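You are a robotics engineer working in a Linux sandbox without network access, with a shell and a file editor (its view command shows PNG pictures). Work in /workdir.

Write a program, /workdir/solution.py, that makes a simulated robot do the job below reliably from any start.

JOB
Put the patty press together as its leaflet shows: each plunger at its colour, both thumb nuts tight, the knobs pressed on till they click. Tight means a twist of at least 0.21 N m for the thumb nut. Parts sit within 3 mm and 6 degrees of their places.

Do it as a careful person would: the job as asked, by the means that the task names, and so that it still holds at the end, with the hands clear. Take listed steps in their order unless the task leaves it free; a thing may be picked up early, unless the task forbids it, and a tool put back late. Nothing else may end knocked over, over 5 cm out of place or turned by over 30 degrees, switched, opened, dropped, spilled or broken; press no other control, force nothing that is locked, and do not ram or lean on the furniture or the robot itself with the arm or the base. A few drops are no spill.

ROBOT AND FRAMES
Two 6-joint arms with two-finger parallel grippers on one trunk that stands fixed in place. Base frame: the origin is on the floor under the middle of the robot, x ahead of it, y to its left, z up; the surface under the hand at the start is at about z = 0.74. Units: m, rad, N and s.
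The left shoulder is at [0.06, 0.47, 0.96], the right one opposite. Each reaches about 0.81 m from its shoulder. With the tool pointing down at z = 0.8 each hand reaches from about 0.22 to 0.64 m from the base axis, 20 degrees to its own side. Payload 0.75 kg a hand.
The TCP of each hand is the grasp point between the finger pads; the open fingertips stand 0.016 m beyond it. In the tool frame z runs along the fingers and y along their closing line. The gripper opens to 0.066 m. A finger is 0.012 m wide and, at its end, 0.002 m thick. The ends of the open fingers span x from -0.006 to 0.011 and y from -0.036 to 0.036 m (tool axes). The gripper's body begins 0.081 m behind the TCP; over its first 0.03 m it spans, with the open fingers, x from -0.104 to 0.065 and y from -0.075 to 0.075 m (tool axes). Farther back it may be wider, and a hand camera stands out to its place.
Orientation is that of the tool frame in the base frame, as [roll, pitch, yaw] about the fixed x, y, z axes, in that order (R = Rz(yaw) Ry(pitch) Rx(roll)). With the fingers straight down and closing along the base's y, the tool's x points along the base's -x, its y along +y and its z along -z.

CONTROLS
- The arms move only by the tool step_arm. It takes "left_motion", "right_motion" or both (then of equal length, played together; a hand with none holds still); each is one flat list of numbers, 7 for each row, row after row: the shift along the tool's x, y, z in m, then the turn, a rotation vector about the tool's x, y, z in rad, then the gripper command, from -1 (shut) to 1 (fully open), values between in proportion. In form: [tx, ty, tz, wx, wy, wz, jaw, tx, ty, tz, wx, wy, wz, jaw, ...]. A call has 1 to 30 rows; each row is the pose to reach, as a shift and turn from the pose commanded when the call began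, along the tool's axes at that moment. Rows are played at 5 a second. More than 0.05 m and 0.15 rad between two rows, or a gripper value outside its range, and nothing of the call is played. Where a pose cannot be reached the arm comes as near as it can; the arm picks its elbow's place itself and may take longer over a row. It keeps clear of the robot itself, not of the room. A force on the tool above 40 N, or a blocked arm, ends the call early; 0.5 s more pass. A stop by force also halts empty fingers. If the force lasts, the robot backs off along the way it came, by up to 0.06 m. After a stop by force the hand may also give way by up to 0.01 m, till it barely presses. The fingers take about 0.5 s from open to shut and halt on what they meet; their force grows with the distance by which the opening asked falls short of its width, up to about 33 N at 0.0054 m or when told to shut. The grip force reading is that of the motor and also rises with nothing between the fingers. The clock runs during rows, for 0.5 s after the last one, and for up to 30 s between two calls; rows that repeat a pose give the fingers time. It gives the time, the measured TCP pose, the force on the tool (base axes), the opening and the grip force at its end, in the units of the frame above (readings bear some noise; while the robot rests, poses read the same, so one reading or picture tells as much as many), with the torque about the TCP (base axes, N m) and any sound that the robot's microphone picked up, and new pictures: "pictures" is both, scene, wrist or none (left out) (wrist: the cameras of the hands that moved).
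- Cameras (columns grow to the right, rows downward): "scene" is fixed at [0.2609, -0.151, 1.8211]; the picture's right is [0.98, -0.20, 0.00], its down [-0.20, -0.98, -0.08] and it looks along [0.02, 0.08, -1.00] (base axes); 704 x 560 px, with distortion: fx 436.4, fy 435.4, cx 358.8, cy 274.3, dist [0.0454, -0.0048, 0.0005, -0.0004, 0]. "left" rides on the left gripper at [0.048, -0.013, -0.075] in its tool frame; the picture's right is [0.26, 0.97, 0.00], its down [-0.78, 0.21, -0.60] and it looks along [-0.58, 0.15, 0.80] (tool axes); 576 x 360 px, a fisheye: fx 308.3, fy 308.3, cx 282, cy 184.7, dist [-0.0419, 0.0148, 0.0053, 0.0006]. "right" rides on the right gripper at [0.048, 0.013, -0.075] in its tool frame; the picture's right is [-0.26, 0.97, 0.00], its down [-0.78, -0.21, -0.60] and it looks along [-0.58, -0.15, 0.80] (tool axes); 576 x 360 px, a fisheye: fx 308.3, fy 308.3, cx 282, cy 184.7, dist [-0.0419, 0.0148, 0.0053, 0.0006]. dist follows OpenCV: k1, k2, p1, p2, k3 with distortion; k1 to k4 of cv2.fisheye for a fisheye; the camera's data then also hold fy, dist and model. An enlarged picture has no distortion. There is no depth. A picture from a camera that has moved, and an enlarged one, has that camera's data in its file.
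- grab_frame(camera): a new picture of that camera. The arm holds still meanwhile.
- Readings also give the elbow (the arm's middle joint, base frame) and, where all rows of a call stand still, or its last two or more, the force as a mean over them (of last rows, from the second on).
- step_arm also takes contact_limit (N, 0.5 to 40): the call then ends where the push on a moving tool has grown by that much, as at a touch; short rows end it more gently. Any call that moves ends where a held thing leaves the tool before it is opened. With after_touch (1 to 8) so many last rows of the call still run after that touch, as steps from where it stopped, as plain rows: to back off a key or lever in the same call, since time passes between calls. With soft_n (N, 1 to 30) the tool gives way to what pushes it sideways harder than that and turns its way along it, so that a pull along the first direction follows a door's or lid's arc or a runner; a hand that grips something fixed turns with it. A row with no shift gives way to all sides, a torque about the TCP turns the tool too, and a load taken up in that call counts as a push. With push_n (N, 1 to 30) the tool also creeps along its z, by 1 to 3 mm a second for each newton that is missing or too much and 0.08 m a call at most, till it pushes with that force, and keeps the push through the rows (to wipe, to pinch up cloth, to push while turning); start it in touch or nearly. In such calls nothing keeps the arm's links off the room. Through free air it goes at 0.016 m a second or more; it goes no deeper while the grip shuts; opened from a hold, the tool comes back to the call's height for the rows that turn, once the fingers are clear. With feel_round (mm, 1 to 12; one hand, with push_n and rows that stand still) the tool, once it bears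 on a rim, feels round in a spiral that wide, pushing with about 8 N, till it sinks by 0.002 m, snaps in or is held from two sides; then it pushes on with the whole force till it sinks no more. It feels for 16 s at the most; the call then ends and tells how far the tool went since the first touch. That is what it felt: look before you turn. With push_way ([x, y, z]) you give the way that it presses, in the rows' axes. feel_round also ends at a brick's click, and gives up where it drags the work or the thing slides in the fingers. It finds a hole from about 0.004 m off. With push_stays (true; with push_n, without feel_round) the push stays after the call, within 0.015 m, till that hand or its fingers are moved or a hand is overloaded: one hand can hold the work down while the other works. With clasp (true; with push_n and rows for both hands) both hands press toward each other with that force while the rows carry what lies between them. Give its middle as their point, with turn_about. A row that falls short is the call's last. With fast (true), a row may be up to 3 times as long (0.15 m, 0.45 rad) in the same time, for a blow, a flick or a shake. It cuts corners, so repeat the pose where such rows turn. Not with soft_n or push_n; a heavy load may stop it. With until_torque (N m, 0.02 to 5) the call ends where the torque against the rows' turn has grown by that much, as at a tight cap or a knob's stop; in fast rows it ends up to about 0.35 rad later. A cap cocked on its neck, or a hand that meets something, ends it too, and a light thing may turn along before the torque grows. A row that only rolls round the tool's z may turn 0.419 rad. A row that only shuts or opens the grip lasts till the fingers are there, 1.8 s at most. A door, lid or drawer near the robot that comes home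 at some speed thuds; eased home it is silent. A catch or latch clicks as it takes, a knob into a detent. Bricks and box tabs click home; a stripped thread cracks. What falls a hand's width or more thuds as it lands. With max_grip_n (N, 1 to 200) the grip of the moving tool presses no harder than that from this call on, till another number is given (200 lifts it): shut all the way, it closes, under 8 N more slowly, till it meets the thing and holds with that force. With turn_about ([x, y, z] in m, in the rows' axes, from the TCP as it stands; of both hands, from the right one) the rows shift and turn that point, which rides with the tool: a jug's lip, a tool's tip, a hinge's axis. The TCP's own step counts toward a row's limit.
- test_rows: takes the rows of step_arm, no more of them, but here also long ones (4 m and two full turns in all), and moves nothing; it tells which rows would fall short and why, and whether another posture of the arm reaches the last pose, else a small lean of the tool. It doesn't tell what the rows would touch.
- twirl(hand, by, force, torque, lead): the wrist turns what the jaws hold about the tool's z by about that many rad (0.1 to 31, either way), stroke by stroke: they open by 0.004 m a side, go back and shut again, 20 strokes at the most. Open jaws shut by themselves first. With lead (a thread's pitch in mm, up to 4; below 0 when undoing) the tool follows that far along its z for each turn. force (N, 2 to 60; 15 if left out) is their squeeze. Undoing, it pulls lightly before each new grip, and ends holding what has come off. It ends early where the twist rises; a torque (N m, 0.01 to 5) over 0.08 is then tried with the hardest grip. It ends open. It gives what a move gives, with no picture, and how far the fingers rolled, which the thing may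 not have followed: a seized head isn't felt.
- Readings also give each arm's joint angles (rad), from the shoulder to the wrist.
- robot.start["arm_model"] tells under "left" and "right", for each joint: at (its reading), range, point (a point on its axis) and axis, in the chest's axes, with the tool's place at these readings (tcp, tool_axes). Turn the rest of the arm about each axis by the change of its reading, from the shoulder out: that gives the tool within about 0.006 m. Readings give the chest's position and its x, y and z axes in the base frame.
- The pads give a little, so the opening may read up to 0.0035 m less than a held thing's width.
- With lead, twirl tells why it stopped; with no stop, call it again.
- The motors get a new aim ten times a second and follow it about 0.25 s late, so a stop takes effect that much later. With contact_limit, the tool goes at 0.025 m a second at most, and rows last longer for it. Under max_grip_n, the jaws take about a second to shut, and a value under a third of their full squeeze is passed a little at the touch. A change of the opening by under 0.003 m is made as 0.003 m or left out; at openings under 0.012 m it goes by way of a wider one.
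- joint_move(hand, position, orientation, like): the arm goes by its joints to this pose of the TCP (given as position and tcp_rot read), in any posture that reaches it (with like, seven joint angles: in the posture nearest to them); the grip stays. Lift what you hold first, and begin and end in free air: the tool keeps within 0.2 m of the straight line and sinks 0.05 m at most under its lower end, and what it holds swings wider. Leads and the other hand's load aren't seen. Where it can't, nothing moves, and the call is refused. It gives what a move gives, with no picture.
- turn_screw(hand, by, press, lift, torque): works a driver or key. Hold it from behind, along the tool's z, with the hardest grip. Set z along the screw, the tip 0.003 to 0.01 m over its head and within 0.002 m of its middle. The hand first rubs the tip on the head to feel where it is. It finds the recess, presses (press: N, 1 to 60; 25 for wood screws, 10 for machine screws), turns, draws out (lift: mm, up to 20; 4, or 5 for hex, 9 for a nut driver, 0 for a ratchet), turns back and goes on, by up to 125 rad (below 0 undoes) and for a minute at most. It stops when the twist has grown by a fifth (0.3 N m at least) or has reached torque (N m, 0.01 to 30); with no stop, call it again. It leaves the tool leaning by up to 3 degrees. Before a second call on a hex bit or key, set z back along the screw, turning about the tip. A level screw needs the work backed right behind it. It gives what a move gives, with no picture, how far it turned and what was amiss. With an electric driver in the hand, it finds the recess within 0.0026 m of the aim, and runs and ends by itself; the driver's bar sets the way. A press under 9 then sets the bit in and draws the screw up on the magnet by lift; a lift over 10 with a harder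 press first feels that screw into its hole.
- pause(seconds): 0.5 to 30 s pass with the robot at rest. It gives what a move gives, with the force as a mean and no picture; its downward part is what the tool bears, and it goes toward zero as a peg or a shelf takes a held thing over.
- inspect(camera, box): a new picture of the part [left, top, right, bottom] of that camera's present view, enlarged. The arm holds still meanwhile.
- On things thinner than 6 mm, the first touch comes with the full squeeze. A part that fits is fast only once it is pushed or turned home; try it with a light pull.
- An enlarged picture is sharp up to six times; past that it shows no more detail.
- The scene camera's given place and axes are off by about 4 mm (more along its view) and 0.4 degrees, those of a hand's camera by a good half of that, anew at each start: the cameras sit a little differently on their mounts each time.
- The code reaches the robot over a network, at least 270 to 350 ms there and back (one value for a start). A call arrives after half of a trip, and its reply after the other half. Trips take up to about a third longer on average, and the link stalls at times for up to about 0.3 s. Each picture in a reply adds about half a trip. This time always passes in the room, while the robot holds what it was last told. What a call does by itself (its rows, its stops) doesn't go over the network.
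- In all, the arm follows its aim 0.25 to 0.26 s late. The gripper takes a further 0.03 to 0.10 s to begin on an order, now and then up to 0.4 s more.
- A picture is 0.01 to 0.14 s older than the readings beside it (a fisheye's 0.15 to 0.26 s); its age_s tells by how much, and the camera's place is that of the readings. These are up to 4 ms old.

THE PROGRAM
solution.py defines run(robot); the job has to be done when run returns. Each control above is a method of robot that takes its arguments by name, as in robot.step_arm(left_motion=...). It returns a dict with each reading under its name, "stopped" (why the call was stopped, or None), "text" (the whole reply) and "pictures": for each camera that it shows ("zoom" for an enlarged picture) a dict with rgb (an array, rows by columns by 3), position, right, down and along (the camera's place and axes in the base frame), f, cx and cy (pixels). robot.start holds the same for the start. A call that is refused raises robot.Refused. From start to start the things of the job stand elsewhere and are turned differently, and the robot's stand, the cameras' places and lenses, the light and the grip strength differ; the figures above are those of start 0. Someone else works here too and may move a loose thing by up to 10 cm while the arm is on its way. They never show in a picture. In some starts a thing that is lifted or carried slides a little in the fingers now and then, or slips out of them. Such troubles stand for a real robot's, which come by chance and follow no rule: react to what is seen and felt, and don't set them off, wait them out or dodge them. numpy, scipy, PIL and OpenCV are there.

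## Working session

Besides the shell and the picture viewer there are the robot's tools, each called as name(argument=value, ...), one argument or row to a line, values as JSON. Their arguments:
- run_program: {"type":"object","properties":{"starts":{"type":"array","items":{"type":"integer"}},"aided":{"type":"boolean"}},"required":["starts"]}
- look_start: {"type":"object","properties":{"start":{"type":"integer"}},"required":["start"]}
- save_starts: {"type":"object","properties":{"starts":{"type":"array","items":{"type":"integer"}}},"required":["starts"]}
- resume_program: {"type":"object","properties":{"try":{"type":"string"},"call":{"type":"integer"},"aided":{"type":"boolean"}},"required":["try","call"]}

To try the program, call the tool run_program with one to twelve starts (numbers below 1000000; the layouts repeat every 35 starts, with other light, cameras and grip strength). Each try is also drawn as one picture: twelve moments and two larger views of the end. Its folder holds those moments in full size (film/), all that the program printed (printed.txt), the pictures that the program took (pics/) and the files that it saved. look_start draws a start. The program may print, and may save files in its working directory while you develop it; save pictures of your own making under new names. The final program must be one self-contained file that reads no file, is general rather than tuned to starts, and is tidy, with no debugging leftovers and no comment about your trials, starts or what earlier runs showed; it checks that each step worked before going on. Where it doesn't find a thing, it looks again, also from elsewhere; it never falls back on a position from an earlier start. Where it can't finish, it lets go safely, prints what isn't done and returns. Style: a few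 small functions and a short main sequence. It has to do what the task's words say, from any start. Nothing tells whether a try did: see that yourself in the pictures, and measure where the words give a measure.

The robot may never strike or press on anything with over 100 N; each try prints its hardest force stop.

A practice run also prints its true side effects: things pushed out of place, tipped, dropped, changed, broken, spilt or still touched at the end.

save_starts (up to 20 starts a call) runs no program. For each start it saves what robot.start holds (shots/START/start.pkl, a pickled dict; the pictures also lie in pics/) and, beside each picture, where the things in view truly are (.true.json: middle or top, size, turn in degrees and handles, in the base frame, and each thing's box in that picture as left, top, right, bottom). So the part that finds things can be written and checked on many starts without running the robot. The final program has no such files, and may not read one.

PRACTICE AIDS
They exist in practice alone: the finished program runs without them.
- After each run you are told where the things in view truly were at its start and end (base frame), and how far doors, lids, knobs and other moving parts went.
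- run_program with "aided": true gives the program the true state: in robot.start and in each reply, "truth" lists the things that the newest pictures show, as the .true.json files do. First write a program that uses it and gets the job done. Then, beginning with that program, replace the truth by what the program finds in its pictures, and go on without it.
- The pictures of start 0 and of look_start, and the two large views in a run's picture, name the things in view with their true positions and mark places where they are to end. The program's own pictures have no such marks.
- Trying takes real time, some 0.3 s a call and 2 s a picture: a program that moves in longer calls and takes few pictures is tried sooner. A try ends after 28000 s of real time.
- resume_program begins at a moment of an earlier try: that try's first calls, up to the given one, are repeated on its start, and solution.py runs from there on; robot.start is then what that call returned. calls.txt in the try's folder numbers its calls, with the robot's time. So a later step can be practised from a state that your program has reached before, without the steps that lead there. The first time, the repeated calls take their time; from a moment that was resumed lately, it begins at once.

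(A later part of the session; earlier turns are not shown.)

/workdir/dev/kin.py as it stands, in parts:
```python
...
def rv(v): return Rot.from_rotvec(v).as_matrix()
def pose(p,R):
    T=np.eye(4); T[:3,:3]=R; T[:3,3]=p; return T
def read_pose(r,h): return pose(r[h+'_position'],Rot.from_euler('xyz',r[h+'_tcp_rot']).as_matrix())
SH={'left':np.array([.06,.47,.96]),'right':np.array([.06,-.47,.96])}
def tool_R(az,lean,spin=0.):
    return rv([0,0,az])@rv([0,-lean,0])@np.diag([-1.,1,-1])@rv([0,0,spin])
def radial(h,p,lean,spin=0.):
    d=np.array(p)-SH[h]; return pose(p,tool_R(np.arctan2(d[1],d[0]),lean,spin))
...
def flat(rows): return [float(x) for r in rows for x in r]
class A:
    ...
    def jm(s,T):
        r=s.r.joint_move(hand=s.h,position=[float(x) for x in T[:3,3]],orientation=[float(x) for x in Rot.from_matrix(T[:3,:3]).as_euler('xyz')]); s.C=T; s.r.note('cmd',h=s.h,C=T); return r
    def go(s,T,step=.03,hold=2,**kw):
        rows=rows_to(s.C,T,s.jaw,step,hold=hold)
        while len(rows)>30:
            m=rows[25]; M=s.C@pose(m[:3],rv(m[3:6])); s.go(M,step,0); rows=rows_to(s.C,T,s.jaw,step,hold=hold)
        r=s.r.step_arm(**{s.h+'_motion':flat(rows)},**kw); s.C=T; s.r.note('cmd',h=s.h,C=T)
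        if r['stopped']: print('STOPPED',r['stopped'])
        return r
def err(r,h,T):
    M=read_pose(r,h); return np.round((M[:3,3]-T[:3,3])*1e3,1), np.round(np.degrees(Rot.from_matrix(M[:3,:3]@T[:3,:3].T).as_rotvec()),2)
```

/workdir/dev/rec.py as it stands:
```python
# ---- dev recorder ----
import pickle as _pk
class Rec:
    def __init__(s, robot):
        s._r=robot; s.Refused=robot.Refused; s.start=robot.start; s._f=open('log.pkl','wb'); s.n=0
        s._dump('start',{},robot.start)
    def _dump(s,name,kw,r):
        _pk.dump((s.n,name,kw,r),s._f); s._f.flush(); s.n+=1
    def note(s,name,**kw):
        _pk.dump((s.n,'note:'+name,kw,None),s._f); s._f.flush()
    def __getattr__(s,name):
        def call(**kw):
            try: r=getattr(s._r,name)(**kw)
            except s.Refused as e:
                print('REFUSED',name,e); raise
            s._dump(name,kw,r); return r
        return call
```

```bash
cd /workdir; ls runs/004_start0 runs/004_start0/pics | grep -v json | tr '\n' ' '; head -96 runs/004_start0/printed.txt
```

```text
runs/004_start0: calls.txt film film.png log.pkl pics printed.txt solution.py  runs/004_start0/pics: 000_left.png 000_right.png 000_scene.png 003_scene.png 004_zoom.png 005_zoom.png 006_zoom.png 007_zoom.png 008_zoom.png 011_right.png 013_right.png 016_right.png 018_right.png 021_right.png 023_right.png 027_right.png 031_right.png 034_right.png 036_right.png 039_right.png 144_left.png 146_left.png 149_left.png 151_left.png 153_left.png 156_left.png 159_left.png 163_left.png 166_left.png 168_left.png 170_left.png right [0.36, -0.2, 1.0] 0 0 [-0.2 -3.6 -5.1] [-0.73  0.96 -0.59] [0.726, 0.171, 0.0, 1.569, 0.002, 1.422, 0.002] [-4.8, -3.9, -2.1]
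right [0.4, -0.1, 0.98] 0 0 [ 0.8 -4.8 -6.9] [-1.03  1.08 -0.63] [0.819, 0.539, 0.0, 1.079, 0.002, 1.55, 0.002] [-7.1, -7.6, -1.7]
right [0.4, -0.1, 0.98] 0 0.8 [ 0.9 -1.3 -8.5] [-0.63  0.78  0.35] [0.824, 0.543, 0.0, 1.079, 0.003, 1.539, 0.789] [3.0, 2.2, 2.0]
right [0.4, -0.1, 0.98] 0 -0.8 [-0.3 -3.3 -9.5] [-1.14  1.01 -0.36] [0.824, 0.543, 0.0, 1.082, -0.002, 1.545, -0.798] [-3.7, -4.2, -1.5]
right [0.44, -0.06, 0.93] 0 0 [ -2.2  -2.  -10.4] [-0.86  0.84  0.24] [0.824, 0.82, 0.0, 0.754, 0.0, 1.587, -0.003] [-2.9, -2.4, 0.8]
right [0.47, -0.03, 0.93] 0.35 0 [ -4.1  -1.9 -24.5] [-2.04  1.85  0.16] [0.824, 0.717, 0.0, 1.021, 0.0, 1.101, -0.002] [8.8, 10.7, 0.2]
right [0.47, -0.03, 0.93] 0.35 2.8 [ -3.5  -1.8 -23.6] [-1.89  1.6   0.5 ] [0.824, 0.716, 0.0, 1.026, 0.0, 1.093, 2.793] [5.3, 6.5, -0.9]
right [0.47, -0.1, 0.9] 0 2.8 [ -4.1  -1.3 -13.4] [-0.93  1.05  0.58] [0.737, 0.796, 0.0, 0.913, 0.0, 1.457, 2.793] [-1.7, -1.8, -1.0]
right [0.5, -0.25, 0.92] 0 0 [ -3.6   1.3 -17.7] [-0.98  1.88  0.17] [0.469, 0.553, 0.0, 1.295, 0.0, 1.33, 0.002] [6.3, 3.6, -2.4]
right [0.6, -0.2, 0.92] 0.3 0 [ -4.    0.4 -10.9] [-0.79  1.53  0.22] [0.468, 0.757, 0.0, 0.932, 0.0, 1.183, 0.0] [-4.6, -2.4, 0.5]
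right [0.35, -0.3, 0.92] 0 0 [-0.4 -1.1 -6.1] [-0.74  1.09 -0.03] [0.529, 0.054, 0.0, 2.012, -0.003, 1.098, 0.002] [6.0, 2.9, -1.6]
0 1 [467.2 -35.  918.4] [ -3.8  -5.  -11.6] [-1.2   1.24 -0.32] [-7.6, -8.7, -0.9] 60.0
0 1 [468.1 -34.1 918.3] [ -3.9  -4.1 -11.7] [-1.2   1.24 -0.32] [-7.6, -8.8, -1.3] 61.1
0 1 [468.7 -33.  919.3] [ -4.3  -3.  -10.7] [-1.16  1.2  -0.09] [-8.9, -8.0, -1.1] 62.2
0 1 [468.8 -32.8 919.3] [ -5.2  -2.8 -10.7] [-1.16  1.2  -0.09] [-8.4, -8.5, -1.1] 63.2
0 1 [469.5 -32.  919.2] [ -5.5  -2.  -10.8] [-1.16  1.19  0.14] [-8.7, -8.8, -1.7] 64.3
0 1 [469.8 -31.3 918.8] [ -6.2  -1.3 -11.2] [-1.16  1.19  0.2 ] [-9.4, -8.8, -0.9] 65.3
0 1 [470.  -31.3 918.5] [ -7.   -1.3 -11.5] [-1.16  1.19  0.2 ] [-8.6, -7.8, -0.9] 66.4
0 1 [471.8 -30.2 918.1] [ -6.2  -0.2 -11.9] [-1.16  1.19  0.2 ] [-8.0, -8.6, -0.8] 67.5
0 1 [472.9 -30.4 917.7] [ -6.1  -0.4 -12.3] [-1.16  1.19  0.2 ] [-8.8, -8.0, -1.7] 68.5
0 1 [473.1 -30.6 918.2] [ -6.9  -0.6 -11.8] [-1.24  1.27  0.2 ] [-9.5, -8.0, -1.4] 69.6
0 1 [474.2 -30.9 917.6] [ -6.8  -0.9 -12.4] [-1.24  1.27  0.2 ] [-9.0, -8.7, -0.9] 70.6
0 1 [474.3 -30.9 917.6] [ -7.7  -0.9 -12.4] [-1.16  1.19  0.2 ] [-8.6, -7.5, -1.1] 71.7
0 -1 [474.5 -30.9 917.7] [ -6.5  -0.9 -12.3] [-1.16  1.19  0.2 ] [-8.5, -6.9, -1.2] 72.7
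0 -1 [474.6 -30.9 917.7] [ -5.4  -0.9 -12.3] [-1.16  1.19  0.2 ] [-2.1, -1.3, 0.6] 73.8
0 -1 [474.7 -30.9 917.6] [ -4.3  -0.9 -12.4] [-1.16  1.19  0.2 ] [-2.4, -1.9, 1.5] 74.8
0 -1 [475.1 -30.9 917.6] [ -2.9  -0.9 -12.4] [-1.16  1.19  0.2 ] [4.0, 2.7, 1.6] 75.9
0 -1 [474.2 -31.6 914. ] [ -2.8  -1.6 -16. ] [-1.28  1.31  0.2 ] [5.1, 4.1, 1.7] 77.0
0 -1 [473.8 -32.  913.2] [ -2.2  -2.  -16.8] [-1.37  1.39  0.2 ] [4.7, 4.4, 1.1] 78.0
0 -1 [473.2 -32.8 911.1] [ -1.8  -2.8 -18.9] [-1.58  1.58  0.2 ] [7.6, 6.3, 0.4] 79.1
0 -1 [473.3 -32.7 911.1] [ -0.7  -2.7 -18.9] [-1.46  1.63  0.06] [5.7, 6.5, 1.0] 80.1
0 -1 [473.2 -32.7 911.1] [  0.2  -2.7 -18.9] [-1.46  1.63  0.06] [6.2, 5.5, 0.0] 81.2
0 -1 [472.  -33.9 908.1] [  0.   -3.9 -21.9] [-1.67  1.82 -0.05] [9.0, 8.5, 0.7] 82.3
0 -1 [471.3 -34.6 906.7] [  0.3  -4.6 -23.3] [-1.79  1.94 -0.05] [10.2, 7.5, 0.5] 83.3
0 -1 [470.7 -35.1 904.7] [  0.7  -5.1 -25.3] [-1.88  2.02 -0.05] [10.5, 9.6, -0.1] 84.4
0 -1 [469.3 -34.4 904.5] [  0.3  -4.4 -25.5] [-1.88  2.02 -0.05] [7.5, 7.5, 0.0] 85.4
0 -1 [469.  -34.1 904.9] [  1.   -4.1 -25.1] [-1.88  2.02 -0.05] [7.9, 8.3, -0.6] 86.6
0 -1 [467.8 -33.6 904.6] [  0.8  -3.6 -25.4] [-1.88  2.02 -0.05] [10.7, 9.3, -0.8] 87.6
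0 -1 [466.8 -33.6 904.3] [  0.8  -3.6 -25.7] [-1.88  2.02 -0.05] [10.1, 9.0, 0.2] 88.7
1 1 [466.5 -33.4 904.4] [  0.5  -4.4 -25.6] [-1.95  1.94 -0.09] [6.0, 5.3, -1.5] 89.7
1 1 [465.4 -32.9 904.6] [ -0.6  -4.9 -25.4] [-2.03  2.02 -0.09] [0.3, -0.2, -3.8] 90.8
1 1 [464.8 -32.2 904.8] [ -1.2  -5.2 -25.2] [-2.03  2.02 -0.09] [2.7, 0.6, -3.0] 91.8
1 1 [465.4 -31.3 907.6] [ -0.6  -5.3 -22.4] [-1.87  1.86 -0.09] [-2.1, -3.3, -1.8] 92.9
1 1 [465.4 -31.1 908.6] [ -0.6  -6.1 -21.4] [-1.78  1.78 -0.09] [-1.7, -3.4, -2.2] 94.0
1 1 [466.2 -29.9 911.4] [  0.2  -5.9 -18.6] [-1.62  1.63 -0.09] [-4.4, -6.3, -1.6] 95.0
1 1 [465.9 -28.2 913.2] [ -0.1  -5.2 -16.8] [-1.45  1.47 -0.09] [-5.8, -7.5, -1.4] 96.1
1 1 [465.5 -27.8 913.7] [ -0.5  -5.8 -16.3] [-1.45  1.47 -0.09] [-5.8, -7.0, -1.3] 97.1
1 1 [466.7 -25.9 917.3] [  0.7  -4.9 -12.7] [-1.16  1.2  -0.09] [-7.6, -8.8, -0.6] 98.2
1 1 [465.8 -24.7 917. ] [ -0.2  -4.7 -13. ] [-1.16  1.2  -0.09] [-7.6, -9.5, 0.0] 99.2
1 1 [466.5 -23.8 916.5] [  0.5  -4.8 -13.5] [-1.16  1.2  -0.09] [-7.7, -9.5, -0.8] 100.3
1 1 [466.3 -23.2 917.2] [  0.3  -5.2 -12.8] [-1.16  1.2  -0.09] [-8.7, -9.5, -0.4] 101.4
1 -1 [466.4 -22.9 917.3] [  0.4  -3.9 -12.7] [-1.16  1.2  -0.09] [-0.3, -1.2, 1.3] 102.4
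1 -1 [466.3 -22.8 917.2] [  0.3  -2.8 -12.8] [-1.16  1.2  -0.09] [-1.3, -2.3, 0.5] 103.5
1 -1 [466.3 -22.5 916.3] [  0.3  -1.5 -13.7] [-1.07  1.12 -0.09] [4.0, 4.3, 1.4] 104.6
1 -1 [465.7 -23.  914.3] [ -0.3  -1.  -15.7] [-1.24  1.28 -0.09] [4.8, 5.2, 1.0] 105.6
1 -1 [464.8 -24.2 911.9] [ -1.2  -1.2 -18.1] [-1.45  1.47 -0.09] [5.9, 7.1, 0.6] 106.7
1 -1 [463.5 -25.8 907.4] [ -2.5  -1.8 -22.6] [-1.74  1.74  0.02] [7.6, 9.0, 0.3] 107.7
1 -1 [463.4 -25.9 907.3] [ -2.6  -0.9 -22.7] [-1.91  1.73  0.04] [8.1, 9.3, 0.1] 108.8
1 -1 [463.4 -26.  907.4] [ -2.6  -0.  -22.6] [-1.91  1.73  0.04] [7.5, 8.7, -0.7] 109.8
1 -1 [462.2 -27.2 905.5] [ -3.8  -0.2 -24.5] [-1.99  1.9   0.12] [8.9, 10.6, -0.3] 110.9
1 -1 [461.6 -27.9 905.1] [ -4.4   0.1 -24.9] [-1.99  1.9   0.18] [8.7, 10.4, -0.4] 112.0
1 -1 [461.5 -28.3 904.9] [ -4.5   0.7 -25.1] [-1.96  1.93  0.31] [8.6, 9.8, 0.1] 113.0
1 -1 [462.2 -30.3 904.6] [ -3.8  -0.3 -25.4] [-1.96  1.94  0.2 ] [8.6, 10.4, -1.0] 114.1
1 -1 [461.7 -30.7 904.9] [ -4.3   0.3 -25.1] [-1.96  1.94  0.2 ] [9.1, 10.7, -0.3] 115.1
1 -1 [461.8 -32.3 905.4] [ -4.2  -0.3 -24.6] [-1.87  1.86  0.2 ] [8.7, 10.4, 0.1] 116.2
1 -1 [461.7 -33.4 906.2] [ -4.3  -0.4 -23.8] [-1.87  1.86  0.2 ] [8.7, 10.1, -0.6] 117.2
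1 -1 [461.7 -33.7 905.8] [ -4.3   0.3 -24.2] [-1.87  1.86  0.2 ] [7.7, 10.1, -0.8] 118.3
2 1 [461.7 -34.2 907.3] [ -4.3  -0.2 -23.7] [-1.83  1.82  0.2 ] [8.7, 10.1, -0.7] 119.4
2 1 [461.5 -34.6 907.1] [ -4.5  -0.6 -24.9] [-1.87  1.86  0.25] [5.6, 6.3, -1.3] 120.4
2 1 [461.5 -34.5 908.6] [ -4.5  -0.5 -24.4] [-1.79  1.78  0.2 ] [9.3, 9.4, -1.4] 121.5
2 1 [460.7 -35.7 908.4] [ -5.3  -1.7 -25.6] [-2.12  2.09  0.2 ] [1.6, 2.3, -3.5] 122.5
2 1 [460.1 -36.3 908.7] [ -5.9  -2.3 -26.3] [-2.17  2.13  0.2 ] [2.8, 3.7, -2.0] 123.6
2 1 [460.2 -36.3 909.1] [ -5.8  -2.3 -26.9] [-2.17  2.13  0.2 ] [4.3, 3.5, -3.1] 124.7
2 1 [460.5 -36.4 909.3] [ -5.5  -2.4 -27.7] [-2.17  2.13  0.2 ] [2.2, 3.6, -2.3] 125.7
2 1 [460.2 -36.4 910.4] [ -5.8  -2.4 -27.6] [-2.33  2.29  0.2 ] [-0.2, 0.5, -3.0] 126.8
2 1 [460.4 -36.4 911. ] [ -5.6  -2.4 -28. ] [-2.25  2.21  0.2 ] [1.5, 2.8, -3.2] 127.8
2 1 [460.4 -36.7 912.4] [ -5.6  -2.7 -27.6] [-2.33  2.29  0.2 ] [-1.6, 0.2, -3.4] 128.9
2 1 [460.4 -36.5 913.3] [ -5.6  -2.5 -27.7] [-2.25  2.21  0.2 ] [3.0, 3.0, -3.0] 130.0
2 1 [460.6 -36.5 914. ] [ -5.4  -2.5 -28. ] [-2.25  2.21  0.2 ] [-0.7, -0.3, -3.9] 131.0
2 -1 [460.7 -36.5 914.4] [ -5.3  -2.5 -26.6] [-2.25  2.21  0.2 ] [1.0, 1.8, -1.7] 132.1
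2 -1 [461.1 -36.4 914.9] [ -4.9  -2.4 -25.1] [-2.17  2.13  0.2 ] [0.0, 1.5, -2.1] 133.1
2 -1 [461.7 -36.  915.4] [ -4.3  -2.  -23.6] [-1.96  1.94  0.2 ] [7.5, 8.3, 0.4] 134.2
2 -1 [461.8 -35.9 915.6] [ -4.2  -1.9 -22.4] [-1.87  1.86  0.2 ] [5.6, 6.8, -0.7] 135.2
2 -1 [462.  -35.8 915.8] [ -4.   -1.8 -21.2] [-1.79  1.78  0.14] [2.1, 3.8, -1.0] 136.3
2 -1 [462.5 -35.2 915.9] [ -3.5  -1.2 -20.1] [-1.66  1.66  0.08] [6.9, 7.2, 0.0] 137.4
2 -1 [462.8 -35.  915.9] [ -3.2  -1.  -19.1] [-1.54  1.55  0.14] [5.8, 6.9, 1.0] 138.4
2 -1 [463.  -34.9 916. ] [ -3.   -0.9 -18. ] [-1.54  1.55  0.14] [6.1, 6.7, 1.2] 139.5
2 -1 [463.2 -34.8 916.2] [ -2.8  -0.8 -16.8] [-1.45  1.47  0.14] [4.1, 6.1, 0.9] 140.6
2 -1 [463.5 -34.6 916.2] [ -2.5  -0.6 -15.8] [-1.37  1.39  0.14] [3.2, 3.9, 0.9] 141.6
2 -1 [463.4 -34.5 914.9] [ -2.6  -0.5 -16.1] [-1.37  1.39  0.14] [5.5, 5.5, 1.2] 142.7
2 -1 [463.1 -35.  913.1] [ -2.9  -1.  -16.9] [-1.37  1.39  0.14] [4.3, 6.0, 0.8] 143.7
2 -1 [463.2 -35.  913. ] [ -2.8  -1.  -16. ] [-1.37  1.39  0.14] [3.3, 4.4, 0.6] 144.8
2 -1 [463.2 -35.1 912. ] [ -2.8  -1.1 -16. ] [-1.37  1.39  0.14] [5.5, 6.0, 1.2] 145.8
2 -1 [463.3 -35.  911.7] [ -2.7  -1.  -15.3] [-1.28  1.31  0.14] [3.7, 5.1, 1.2] 146.9
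2 -1 [463.6 -34.9 911.7] [ -2.4  -0.9 -14.3] [-1.24  1.27  0.08] [2.6, 3.7, 1.3] 148.0
time: 148.0
```

```bash
cd /workdir; cat >> dev/kin.py <<'EOF'
L1=np.hypot(.06,.3); A1=np.arctan2(.06,.3); L2=.3; L3=.2
SG={'left':-1,'right':1}
def fk(h,q):
    s=SG[h]
    R=rv([0,0,s*q[0]])@rv([0,q[1],0]); p=SH[h]+R@[.06,0,.3]
    R=R@rv([0,q[2],0]); p=p+R@[0,0,L2]
    R=R@rv([0,0,s*q[3]])@rv([0,q[4],0]); p=p+R@[0,0,L3]
    return pose(p,R@rv([0,0,s*q[5]]))
def ik(h,T):
    s=SG[h]; w=T[:3,3]-L3*T[:3,2]-SH[h]
    az=np.arctan2(w[1],w[0]); r=np.hypot(w[0],w[1]); d=np.linalg.norm(w)
    bend=np.arccos(np.clip((d*d-L1*L1-L2*L2)/(2*L1*L2),-1,1))
    up=np.arctan2(r,w[2])-np.arctan2(L2*np.sin(bend),L1+L2*np.cos(bend))
    q1=up-A1; q2=bend+A1
    M=(rv([0,0,az])@rv([0,q1+q2,0])).T@T[:3,:3]
    a,b,c=Rot.from_matrix(M).as_euler('ZYZ')
    return np.array([s*az,q1,q2,s*a,b,s*c])
def joints(r,h): return np.delete(r[h+'_joint angles'],2)
EOF
cat > dev/ld.py <<'EOF'
import pickle,sys,numpy as np
np.set_printoptions(suppress=True,linewidth=200,precision=4)
def load(run):
    import glob
    f=open(glob.glob(f'/workdir/runs/{run}*/log.pkl')[0],'rb'); out=[]
    while True:
        try: out.append(pickle.load(f))
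        except Exception: return out
EOF
cd dev; python3 - <<'EOF'
from ld import *; from kin import *
L=load('004')
last=None
for n,name,kw,r in L:
    if r is not None: last=r
    if name=='note:cmd':
        h=kw['h']; qc=ik(h,kw['C']); q=joints(last,h); M=read_pose(last,h)
        if n<30 or n>112 or n%3==0: print(n,h,np.round(qc,3),np.round((q-qc)*1e3).astype(int),'fk-read',np.round((fk(h,q)[:3,3]-M[:3,3])*1e3,1),np.round((ik(h,M)-q)*1e3,1))
EOF
cd ..; python3 -c "
from PIL import Image
import glob
fs=sorted(glob.glob('runs/004_start0/pics/*right.png'))
o=Image.new('RGB',(3*576,4*360))
for k,f in enumerate(fs[:12]): o.paste(Image.open(f),((k%3)*576,(k//3)*360))
o.save('pics/a.png')
"
```

```text
2 left [-0.496 -0.285  1.905 -0.     1.522  0.   ] [ 6 21 -3 -2  5  2] fk-read [ 0.3  0.4 -0.1] [ 0.5 -1.9  1.3  0.5  0.2  1.2]
3 right [-0.322 -0.351  1.963 -0.     1.53   0.   ] [ 8 18  0 -2  2  5] fk-read [ 0.5 -0.   0. ] [-0.9 -1.2  1.1  0.5  0.7  1.8]
10 right [ 0.733  0.161  1.566  0.     1.415 -0.   ] [-7 10  3  2  7  2] fk-read [0.4 0.7 0. ] [-0.3 -2.1  3.  -0.3 -0.3  0.8]
12 right [ 0.828  0.527  1.075  0.     1.54  -0.   ] [-9 12  4  2 10  2] fk-read [ 0.3  0.2 -0.5] [ 0.3 -1.9  1.5 -0.3  0.   0.7]
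14 right [ 0.828  0.527  1.075 -0.     1.54   0.8  ] [ -4  16   4   3  -1 -11] fk-read [-0.3  0.2 -1. ] [-0.4 -1.8 -0.3 -0.5  0.   0.8]
16 right [ 0.828  0.527  1.075  0.     1.54  -0.8  ] [-4 16  7 -2  5  2] fk-read [ 0.4  0.2 -0.8] [-0.2 -3.4  2.9  1.4 -1.4  0.5]
18 right [ 0.823  0.813  0.734  0.     1.595 -0.   ] [ 1  7 20  0 -8 -3] fk-read [0.2 0.3 0.3] [-0.4 -0.1  1.2  0.5  0.6 -1. ]
20 right [ 0.821  0.68   1.017  0.     1.095 -0.   ] [ 3 37  4  0  6 -2] fk-read [0.2 0.6 0.4] [-0.3 -1.7  4.1 -0.7 -1.9  2.5]
22 right [0.821 0.68  1.017 0.    1.095 1.4  ] [ 3 36  6 -3  1  1] fk-read [-0.1  0.6 -0.4] [-0.6 -1.8  1.6 -0.7  0.5  2. ]
23 right [0.821 0.68  1.017 0.    1.095 2.8  ] [ 3 36  9  0 -2 -7] fk-read [-0.2  0.8 -1.2] [-1.2 -3.1  1.5  0.3  1.2 -0. ]
25 right [ 0.734  0.781  0.892 -0.     1.468  1.4  ] [ 4 15 10  7  3  3] fk-read [-0.1  0.1 -1. ] [ 0.1 -2.2  0.8 -1.2 -0.1  1. ]
26 right [0.734 0.781 0.892 0.    1.468 2.8  ] [  3  15  21   0 -11  -7] fk-read [ 0.3 -0.  -0.9] [ 0.3 -1.7  0.2  0.2  1.6 -0. ]
28 right [ 0.464  0.517  1.293  0.     1.332 -0.   ] [ 5 36  2  0 -2  2] fk-read [ 0.6  0.1 -0.5] [ 0.5 -2.2  2.  -0.5  0.7  1. ]
30 right [0.464 0.738 0.935 0.    1.169 0.   ] [ 4 19 -3  0 14  0] fk-read [ 0.2  0.6 -0.4] [-0.7 -2.9  4.  -0.4 -1.6 -0.1]
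36 right [ 0.818  0.686  1.006  0.001  1.099 -0.003] [ 1  9 20  1  2  3] fk-read [-0.2  0.9 -1.1] [-0.8 -3.4  2.6 -1.5  0.4  3.2]
39 right [ 0.814  0.695  0.99   0.003  1.107 -0.008] [ 5  8 15  0  5  3] fk-read [-0.   0.7  0.1] [-1.  -1.7  3.4  0.4 -1.  -0.9]
42 right [ 0.81   0.705  0.973  0.004  1.114 -0.012] [ 7 12 11  1  7  2] fk-read [ 0.   0.2 -0.2] [ 0.1 -2.   3.3 -0.9 -2.6  2. ]
45 right [ 0.806  0.714  0.955  0.006  1.122 -0.016] [ 7 10 19  1  2  0] fk-read [ 0.1  0.5 -0.5] [-0.1 -1.8  1.5 -1.5  1.   3.5]
48 right [ 0.807  0.711  0.961  0.005  1.12  -0.015] [ 5 13 11  2  4 -1] fk-read [0.4 0.5 0.1] [ 0.4 -2.3  4.4 -1.3 -1.5  2.9]
51 right [ 0.811  0.701  0.978  0.004  1.112 -0.011] [ 1 25  6  3  3 -5] fk-read [ 0.1  0.3 -1.2] [ 0.  -3.1  2.1 -1.2 -0.3  2.5]
54 right [ 0.815  0.692  0.995  0.002  1.104 -0.006] [-3 32 -2  5 10 -6] fk-read [-0.3  0.1 -0.2] [-0.5 -0.8  0.9  0.1 -1.5  0.2]
57 right [ 0.819  0.683  1.012  0.001  1.097 -0.002] [-7 41 -5  4 10 -8] fk-read [ 0.6  0.3 -0.4] [-0.  -3.5  5.2  1.2 -2.   0.9]
60 right [ 0.823  0.674  1.028 -0.001  1.09   0.003] [-6 47 -9  4 10 -6] fk-read [ 0.   0.6 -0.7] [-1.3 -3.   3.3  2.  -0.7 -2. ]
63 right [ 0.827  0.671  1.033 -0.003  1.088  0.008] [-7 45 -3  5  8 -8] fk-read [ 0.3 -0.1 -0.8] [ 0.8 -2.8  2.8 -0.9 -2.4  1.6]
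66 right [ 0.831  0.681  1.016 -0.004  1.095  0.012] [-7 35  5  4  8 -7] fk-read [ 0.4 -0.2 -1.3] [ 0.9 -3.4  2.3 -0.3 -1.4  1.2]
69 right [ 0.835  0.691  0.998 -0.006  1.103  0.016] [-8 23  7  4  7 -7] fk-read [ 0.6 -0.5 -0.4] [ 1.2 -1.7  2.1  0.5 -1.8  0.8]
72 right [ 0.839  0.701  0.979 -0.007  1.112  0.02 ] [-6 18  7  4  5 -6] fk-read [ 0.1  0.4 -0.8] [-0.3 -3.5  4.  -0.2 -1.9  0.8]
75 right [ 0.84   0.704  0.973 -0.007  1.114  0.021] [-6 22 -1  4  8 -5] fk-read [ 0.4  0.5 -0.6] [ 0.1 -2.7  2.9 -0.7  0.5  0.4]
78 right [ 0.836  0.694  0.992 -0.006  1.106  0.017] [ -2  32 -13   3  11  -1] fk-read [0.7 0.1 0.2] [ 1.  -1.7  3.7 -0.9 -1.4  1.3]
81 right [ 0.833  0.684  1.01  -0.005  1.098  0.013] [ 1 42 -8  2 10  1] fk-read [ 0.5  0.3 -0.5] [ 0.9 -2.3  2.4 -2.1  0.5  1. ]
84 right [ 0.829  0.674  1.027 -0.003  1.09   0.009] [ 5 45 -6  1 11  1] fk-read [ 0.3  0.3 -0.4] [ 0.2 -3.2  4.6 -0.9 -2.8  1.5]
87 right [ 0.825  0.665  1.044 -0.002  1.083  0.005] [ 4 44 -4  2  8  0] fk-read [ 0.6 -0.2 -0.4] [ 1.2 -1.7  1.8 -0.4 -0.5  1.5]
90 right [ 0.821  0.655  1.061 -0.     1.075  0.   ] [ 5 43 -3  2  9  0] fk-read [ 0.  -0.  -0.7] [ 0.4 -2.4  2.3 -1.2 -2.3  2.3]
93 right [ 0.821  0.653  1.054 -0.     1.084  0.   ] [ 5 38  7  2  0  0] fk-read [-0.   0.5 -0.5] [-0.3 -2.2  2.4 -0.9 -0.7  1.5]
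96 right [ 0.821  0.652  1.047 -0.     1.093  0.   ] [ 5 37 12  2  3  0] fk-read [0.1 1.1 0.2] [-0.8 -3.   6.1 -0.7 -2.5  0.9]
99 right [ 0.821  0.65   1.04  -0.     1.102  0.   ] [ 3 39 14  2  1 -2] fk-read [ 0.7  0.3 -0.3] [ 0.8 -2.6  3.6 -0.6 -0.3  2.5]
102 right [ 0.821  0.648  1.033 -0.     1.111  0.   ] [ 3 38 16  2  1 -2] fk-read [ 0.3  0.1 -0.3] [ 0.4 -1.6  1.9 -0.5 -0.7  2.1]
105 right [ 0.821  0.65   1.04  -0.     1.102  0.   ] [ 3 36  7  2  5 -2] fk-read [ 0.1  0.6 -0.7] [-0.5 -3.2  3.5 -0.2 -0.7  1.1]
108 right [ 0.821  0.652  1.047 -0.     1.093  0.   ] [ 3 32  2  2  7 -2] fk-read [-0.   0.5 -0.3] [-0.4 -2.1  2.9 -0.9 -1.2  3.4]
111 right [ 0.821  0.653  1.054 -0.     1.084  0.   ] [ 3 31 -3  2  9 -2] fk-read [-0.1  0.8 -0.9] [-0.9 -2.9  2.3 -0.4  0.2  1.7]
113 right [ 0.821  0.654  1.059 -0.     1.078  0.   ] [ 1 30 -3  2  8 -2] fk-read [ 0.6 -0.2 -0.9] [ 1.2 -2.   0.5 -0.4  1.1  1.8]
114 right [ 0.821  0.655  1.061 -0.     1.075  0.   ] [ 1 29  0  2  7 -2] fk-read [ 0.6 -0.1 -0.7] [ 0.9 -3.1  3.6 -0.3 -1.9  1.5]
115 right [ 0.821  0.656  1.063 -0.     1.073  0.   ] [ 1 26  0  2  7 -2] fk-read [ 0.5 -0.1  0. ] [ 0.8 -0.7  1.3 -0.3  0.1  1.4]
116 right [ 0.821  0.656  1.066 -0.     1.07   0.   ] [ 1 26  0  2  7 -2] fk-read [ 0.4 -0.1  0.1] [ 0.7 -0.3  0.9 -0.2  0.   1.2]
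117 right [ 0.821  0.657  1.068 -0.     1.067  0.   ] [ 1 25 -2  2  8 -2] fk-read [0.6 0.1 0.6] [ 0.7 -1.   3.5 -0.2 -1.9  1.2]
118 right [ 0.821  0.658  1.07  -0.     1.064  0.   ] [ 1 24 -2  2  8 -2] fk-read [0.3 0.  0. ] [ 0.5 -0.6  1.  -0.5  0.2  2.1]
120 right [-0.322 -0.351  1.963 -0.     1.53   0.   ] [10 18  6 -2  1  9] fk-read [ 0.2  0.1 -0.2] [-1.  -0.8 -0.1  0.6  0.6 -1.4]
121 left [ 0.733  0.161  1.566  0.     1.415 -0.   ] [-5 14 12  0  2  9] fk-read [ 0.4 -0.1 -0.4] [ 0.6 -1.7  1.  -0.3  0.3  1.1]
123 left [ 0.828  0.527  1.075  0.     1.54  -0.   ] [ -4   0  35   2 -11   3] fk-read [-0.2 -0.4 -0.5] [-0.7 -2.5  2.6 -0.3 -2.5  0.6]
125 left [ 0.828  0.527  1.075 -0.     1.54   0.8  ] [-4 14  9  2  3 -9] fk-read [ 0.3 -0.3 -0. ] [ 0.1 -1.5  2.5 -0.2 -0.8 -0.7]
127 left [ 0.828  0.527  1.075  0.     1.54  -0.8  ] [-2 16  7  0  3  2] fk-read [ 0.1 -0.9 -0.3] [-1.2 -2.3  2.7  0.1  0.4  2.4]
129 left [ 0.823  0.813  0.734  0.     1.595 -0.   ] [  1   0  37  -2 -10 -10] fk-read [0.2 0.2 0. ] [ 0.4 -1.7  3.2  0.1 -2.9 -0.2]
131 left [ 0.821  0.68   1.017  0.     1.095 -0.   ] [ 3 39 -3  2 12  0] fk-read [ 0.2 -0.  -0.4] [ 0.3 -2.2  2.9 -0.5 -2.1  0. ]
133 left [ 0.821  0.68   1.017 -0.     1.095 -1.4  ] [ 3 37  6  0 -1  2] fk-read [ 0.3 -0.3 -0.6] [ 0.3 -2.7  2.9 -0.7 -0.5  1.9]
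134 left [ 0.821  0.68   1.017 -0.     1.095 -2.8  ] [ 3 36  8  0  3  0] fk-read [-0.1 -0.1 -1.5] [-0.5 -3.1  1.   1.  -0.   2.2]
136 left [ 0.734  0.781  0.892  0.     1.468 -1.4  ] [ 4 13 17 -5 -4 -5] fk-read [ 0.5  0.1 -0.1] [ 0.7 -1.2  2.   0.2 -0.5  0.8]
137 left [ 0.734  0.781  0.892 -0.     1.468 -2.8  ] [ 4 17 12 -2  0  7] fk-read [ 0.4  0.2 -1. ] [ 0.4 -1.7 -0.1  0.9  1.5  0.8]
139 left [ 0.464  0.517  1.293  0.     1.332 -0.   ] [ 7 36  0 -3  1 -7] fk-read [ 0.5 -0.8 -0. ] [-0.6 -2.4  4.1 -0.9 -1.1  1.8]
141 left [0.464 0.738 0.935 0.    1.169 0.   ] [ 4  9 14 -3 13  2] fk-read [ 0.2 -0.7 -0.8] [-0.4 -4.9  6.8 -1.5 -4.2  1.6]
143 left [ 0.53   0.033  2.016 -0.     1.093  0.   ] [-10  21   5  -3  -4  -7] fk-read [ 0.1 -0.4 -0.2] [-0.4 -0.7  0.4 -1.2  0.9  2. ]
145 left [-0.322 -0.351  1.963 -0.     1.53   0.   ] [ 3  5 14  0  6 -3] fk-read [ 0.3  0.1 -0. ] [-0.4 -0.7  0.6  0.5  0.7  1.2]
```

View /workdir/pics/a.png

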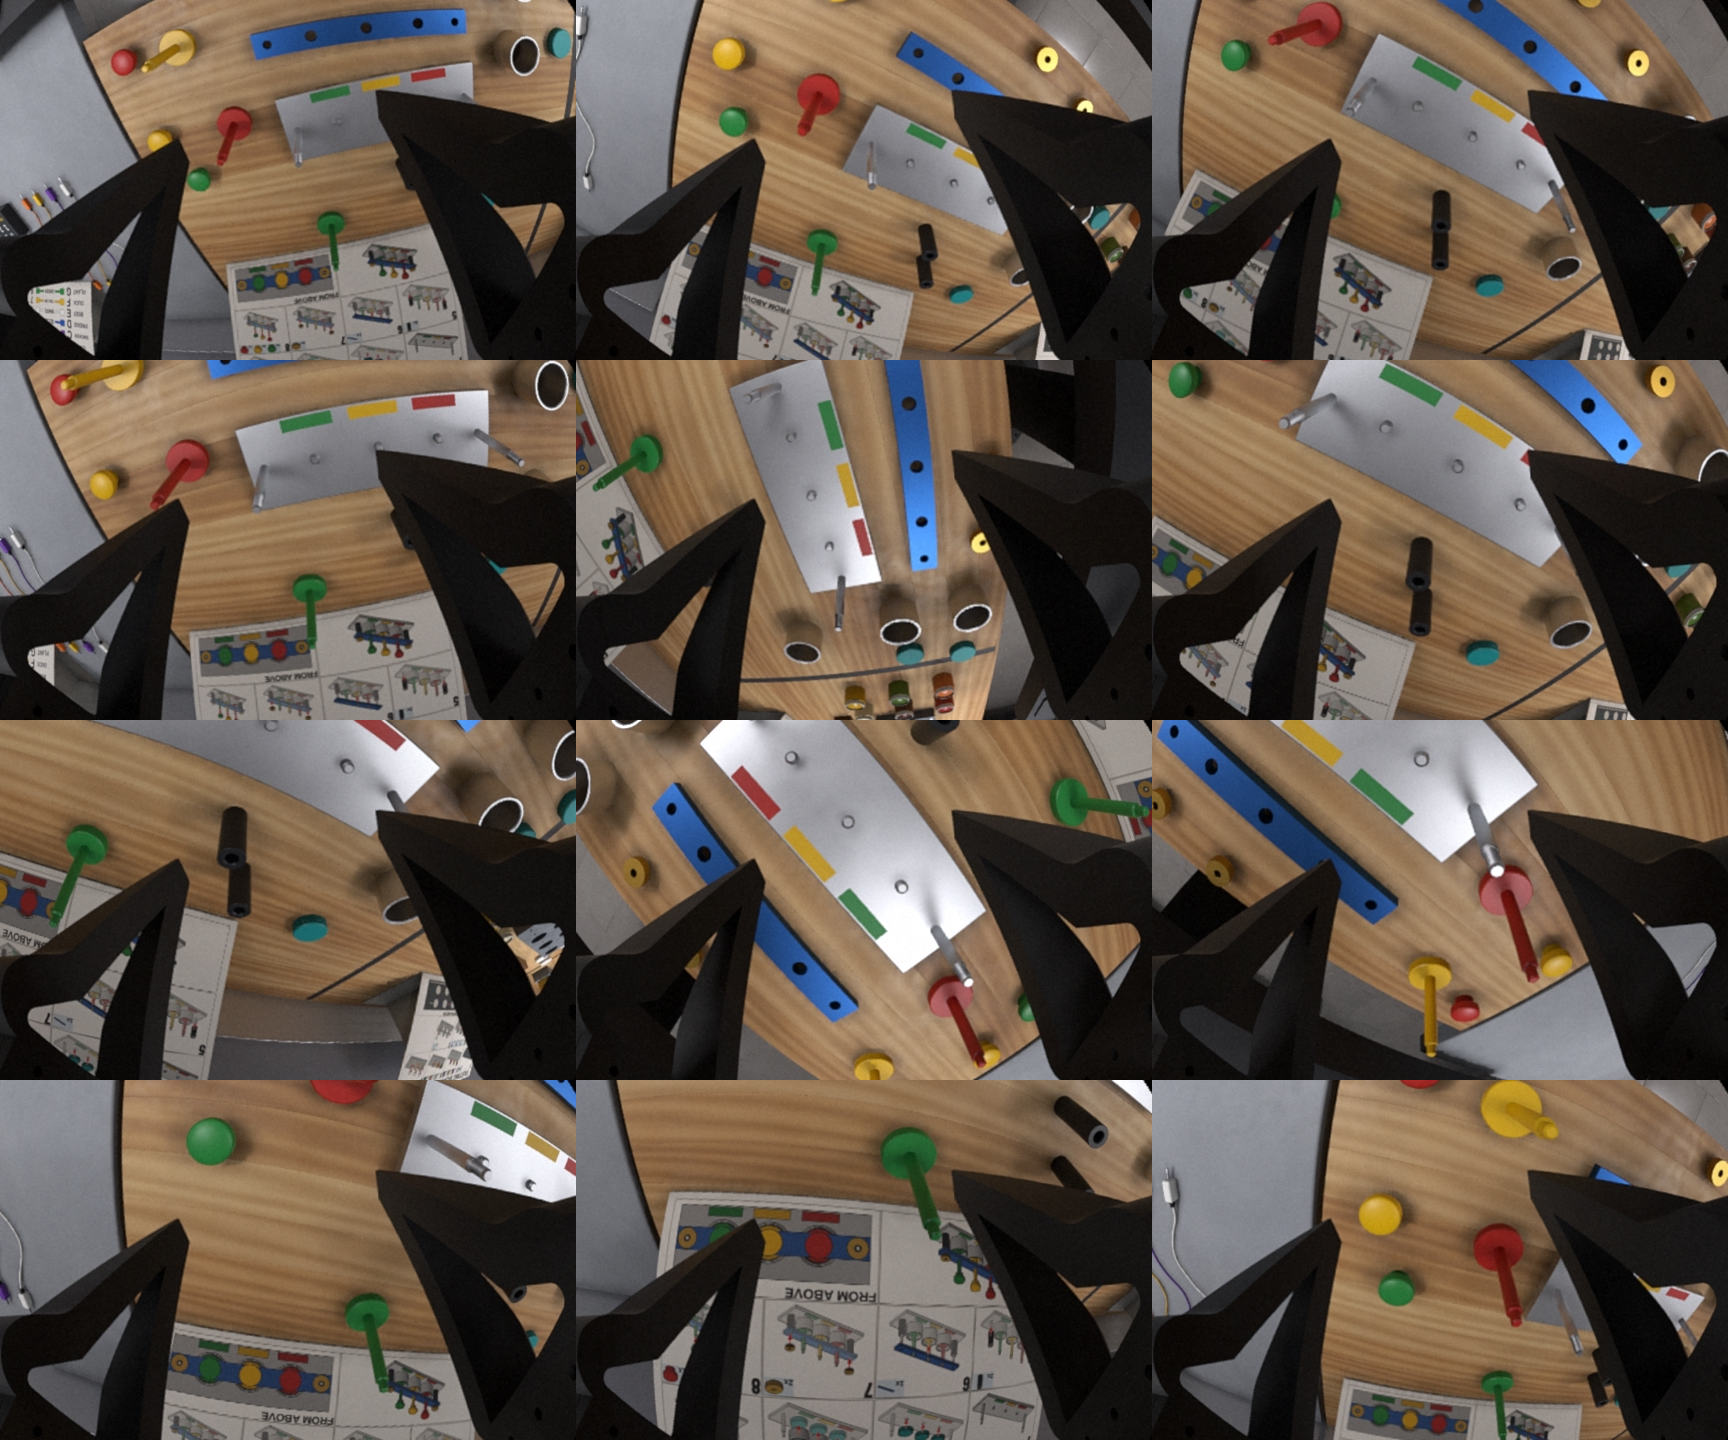

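```bash
cd /workdir; python3 -c "
from PIL import Image
o=Image.new('RGB',(2*704,2*563))
for k,f in enumerate(['004','005','006','007']): o.paste(Image.open(f'runs/004_start0/pics/{f}_zoom.png'),((k%2)*704,(k//2)*563))
o.save('pics/a.png')
"; cat runs/004_start0/pics/00[4-7]_zoom.json
```

```text
{"position": [0.2609, -0.151, 1.8211], "right": [0.9806, -0.1961, 0.0], "down": [-0.1955, -0.9773, -0.0821], "along": [0.0161, 0.0805, -0.9966], "f": 1405.0, "cx": 124.8, "cy": 583.7, "age_s": 0.093}{"position": [0.2609, -0.151, 1.8211], "right": [0.9806, -0.1961, 0.0], "down": [-0.1955, -0.9773, -0.0821], "along": [0.0161, 0.0805, -0.9966], "f": 1406.5, "cx": 92.6, "cy": 134.8, "age_s": 0.098}{"position": [0.2609, -0.151, 1.8211], "right": [0.9806, -0.1961, 0.0], "down": [-0.1955, -0.9773, -0.0821], "along": [0.0161, 0.0805, -0.9966], "f": 3070.3, "cx": -182.6, "cy": 663.4, "age_s": 0.083}{"position": [0.2609, -0.151, 1.8211], "right": [0.9806, -0.1961, 0.0], "down": [-0.1955, -0.9773, -0.0821], "along": [0.0161, 0.0805, -0.9966], "f": 3067.3, "cx": -216.9, "cy": 276.5, "age_s": 0.088}
```

View /workdir/pics/a.png

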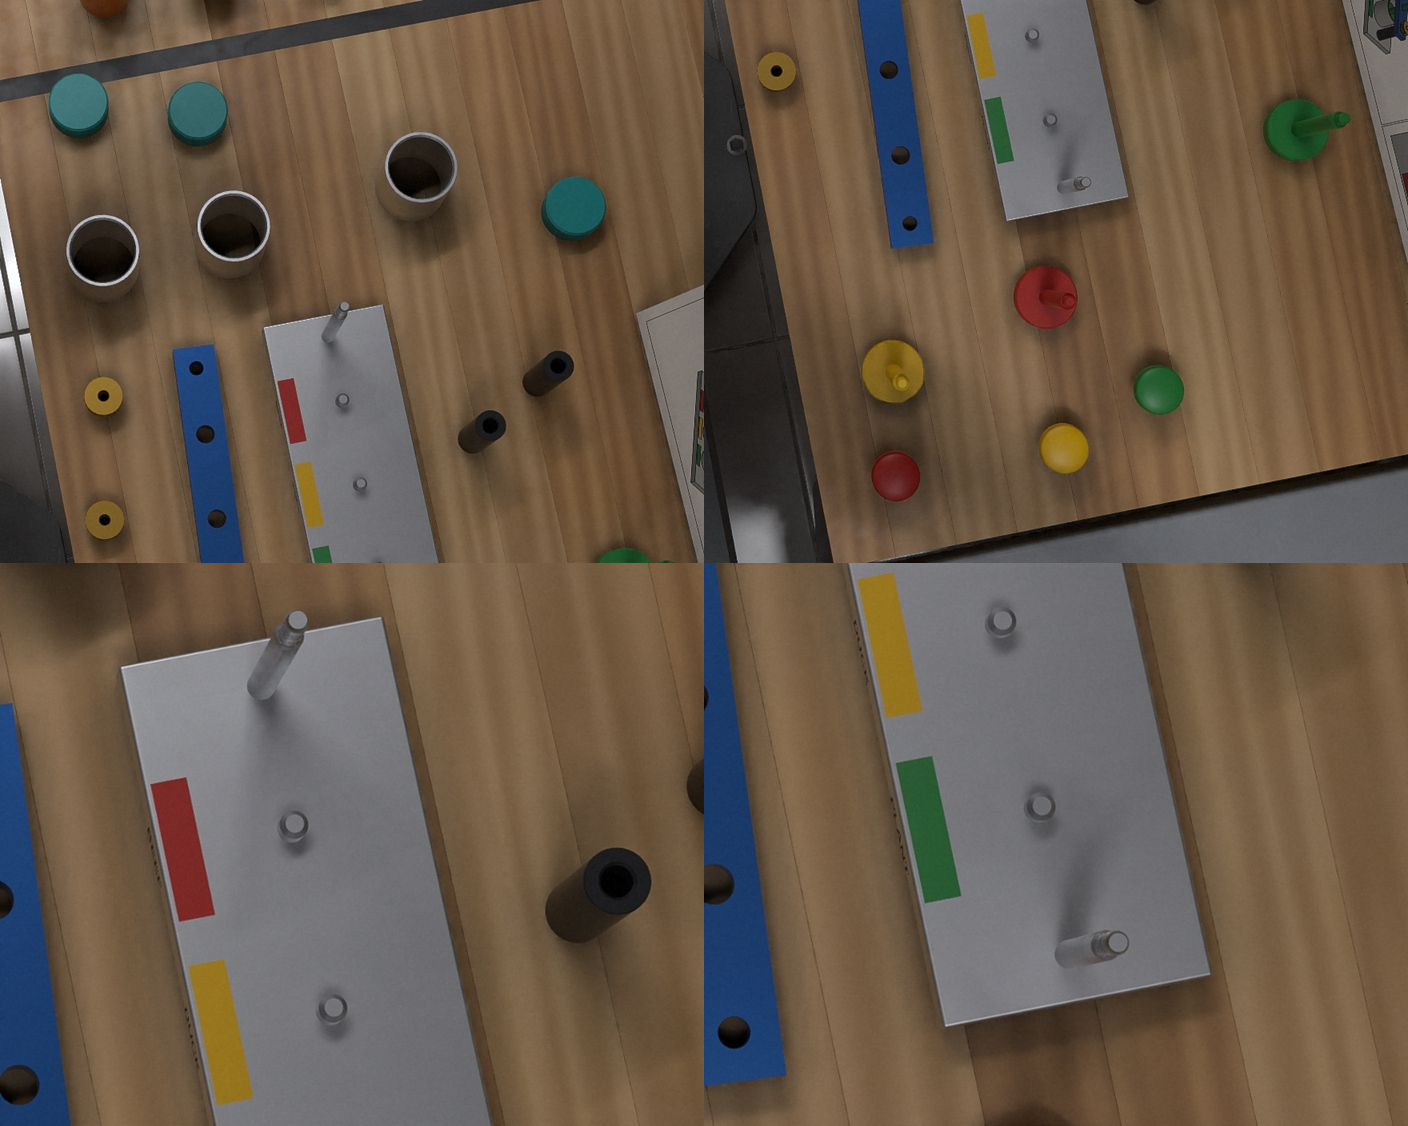

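```bash
cd /workdir; cat >> dev/kin.py <<'EOF'
def qrows(a,qs):
    out=[]
    for q in qs:
        D=np.linalg.inv(a.C)@fk(a.h,q); out.append([*D[:3,3],*Rot.from_matrix(D[:3,:3]).as_rotvec(),a.jaw])
    return out
def qgo(a,qs,**kw):
    r=a.r.step_arm(**{a.h+'_motion':flat(qrows(a,qs))},**kw); a.C=fk(a.h,qs[-1]); a.r.note('cmd',h=a.h,C=a.C); return r
def cam_of(p): return pose(p['position'],np.column_stack([p['right'],p['down'],p['along']]))
def proj(p,X,T=None):
    T=cam_of(p) if T is None else T
    x=(np.asarray(X,float)-T[:3,3])@T[:3,:3]; r=np.hypot(x[...,0],x[...,1])+1e-12; d=p.get('dist')
    if p.get('model')=='fisheye':
        t=np.arctan2(r,x[...,2]); k=t*(1+d[0]*t**2+d[1]*t**4+d[2]*t**6+d[3]*t**8)/r
    else:
        k=1/x[...,2]
        if d is not None: k=k*(1+d[0]*(r*k)**2+d[1]*(r*k)**4)
    return np.stack([p['cx']+p['f']*k*x[...,0],p['cy']+p.get('fy',p['f'])*k*x[...,1]],-1)
def zoom_at(robot,h,p,X,half):
    u=proj(p,X); H,W=p['rgb'].shape[:2]
    u=np.clip(u,half,[W-half,H-half])
    return robot.inspect(camera=h,box=[int(u[0]-half),int(u[1]-half),int(u[0]+half),int(u[1]+half)])
EOF
cat > dev/e2.py <<'EOF'
def run(robot):
    robot=Rec(robot)
    L,R=A(robot,'left'),A(robot,'right')
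    L.jm(radial('left',[.3,.5,1.05],0)); R.jm(radial('right',[.3,-.4,1.05],0))
    def look(a,T,pts,half=70):
        a.go(T,pictures='none'); p=robot.grab_frame(camera=a.h)['pictures'][a.h]
        for X in pts: zoom_at(robot,a.h,p,X,half)
    # close views
    look(R,radial('right',[.36,-.30,.95],.6),[])
    look(R,radial('right',[.36,-.30,.89],.6),[[.441,-.222,.80],[.441,-.222,.84],[.507,-.304,.75],[.46,-.14,.81]])
    look(R,radial('right',[.36,-.30,.95],.6),[])
    look(L,radial('left',[.42,.22,.95],.5),[])
    look(L,pose([.42,.14,.88],tool_R(-1.2,.5)),[[.47,.09,.81],[.47,.04,.755],[.566,-.005,.767]])
    look(L,radial('left',[.42,.22,.95],.5),[])
    look(L,pose([.33,.37,.9],tool_R(-.8,.3)),[])
    look(L,pose([.36,.36,.83],tool_R(-1.,.3)),[[.407,.289,.747],[.412,.183,.761]])
    look(L,pose([.33,.37,.95],tool_R(-.8,.3)),[])
    # gripper seen from the other hand
    R.go(pose([.42,-.06,.98],tool_R(0,0)),pictures='none')
    look(L,pose([.4,.16,1.05],tool_R(-1.57,1.0)),[])
    R.go(pose([.42,-.06,.98],tool_R(1.57,0)),pictures='none'); robot.grab_frame(camera='left')
    for j in (.5,0,-.5,-1):
        R.jaw=j; r=R.go(R.C,hold=5,pictures='none'); print(j,r['right_width'],r['right_grasp_force']); robot.grab_frame(camera='left'); robot.grab_frame(camera='right')
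    robot.inspect(camera='right',box=[220,60,340,180])
    R.jaw=1; R.go(R.C,hold=5,pictures='none'); robot.inspect(camera='right',box=[150,40,410,200])
    L.go(radial('left',[.3,.5,1.05],0),pictures='none')
    # joint friction
    T=radial('right',[.47,-.03,.95],.35); R.go(T,pictures='none'); q0=ik('right',T)
    for j in range(6):
        for d in (10,20,30,40,50,60,50,40,30,20,10,0,-10,-20,-30,-40,-30,-20,-10,0,10):
            q=q0.copy(); q[j]+=d*1e-3
            r=qgo(R,[q],pictures='none'); print(j,d,np.round((ik('right',read_pose(r,'right'))-q0)*1e3,1),np.round((joints(r,'right')-q0)*1e3),r['right_wrist_force'],r['right_wrist_torque'])
    amp=np.array([10,26,28,7,14,10])*1e-3
    for k in range(8):
        qgo(R,[q0+np.random.choice([-.05,.05],6)]*2,pictures='none')
        n=(6,10)[k%2]
        r=qgo(R,[q0+amp*(-1)**i*(1.3-1.3*i/n) for i in range(n+1) for _ in range(1+k//4)],pictures='none'); print('dither',n,np.round((ik('right',read_pose(r,'right'))-q0)*1e3,1),*err(r,'right',T))
    for k in range(3):
        r=robot.pause(seconds=3); print('pause',np.round((ik('right',read_pose(r,'right'))-q0)*1e3,1),*err(r,'right',T))
EOF
cat dev/rec.py dev/kin.py dev/e2.py > solution.py
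```

```text
(no output)
```

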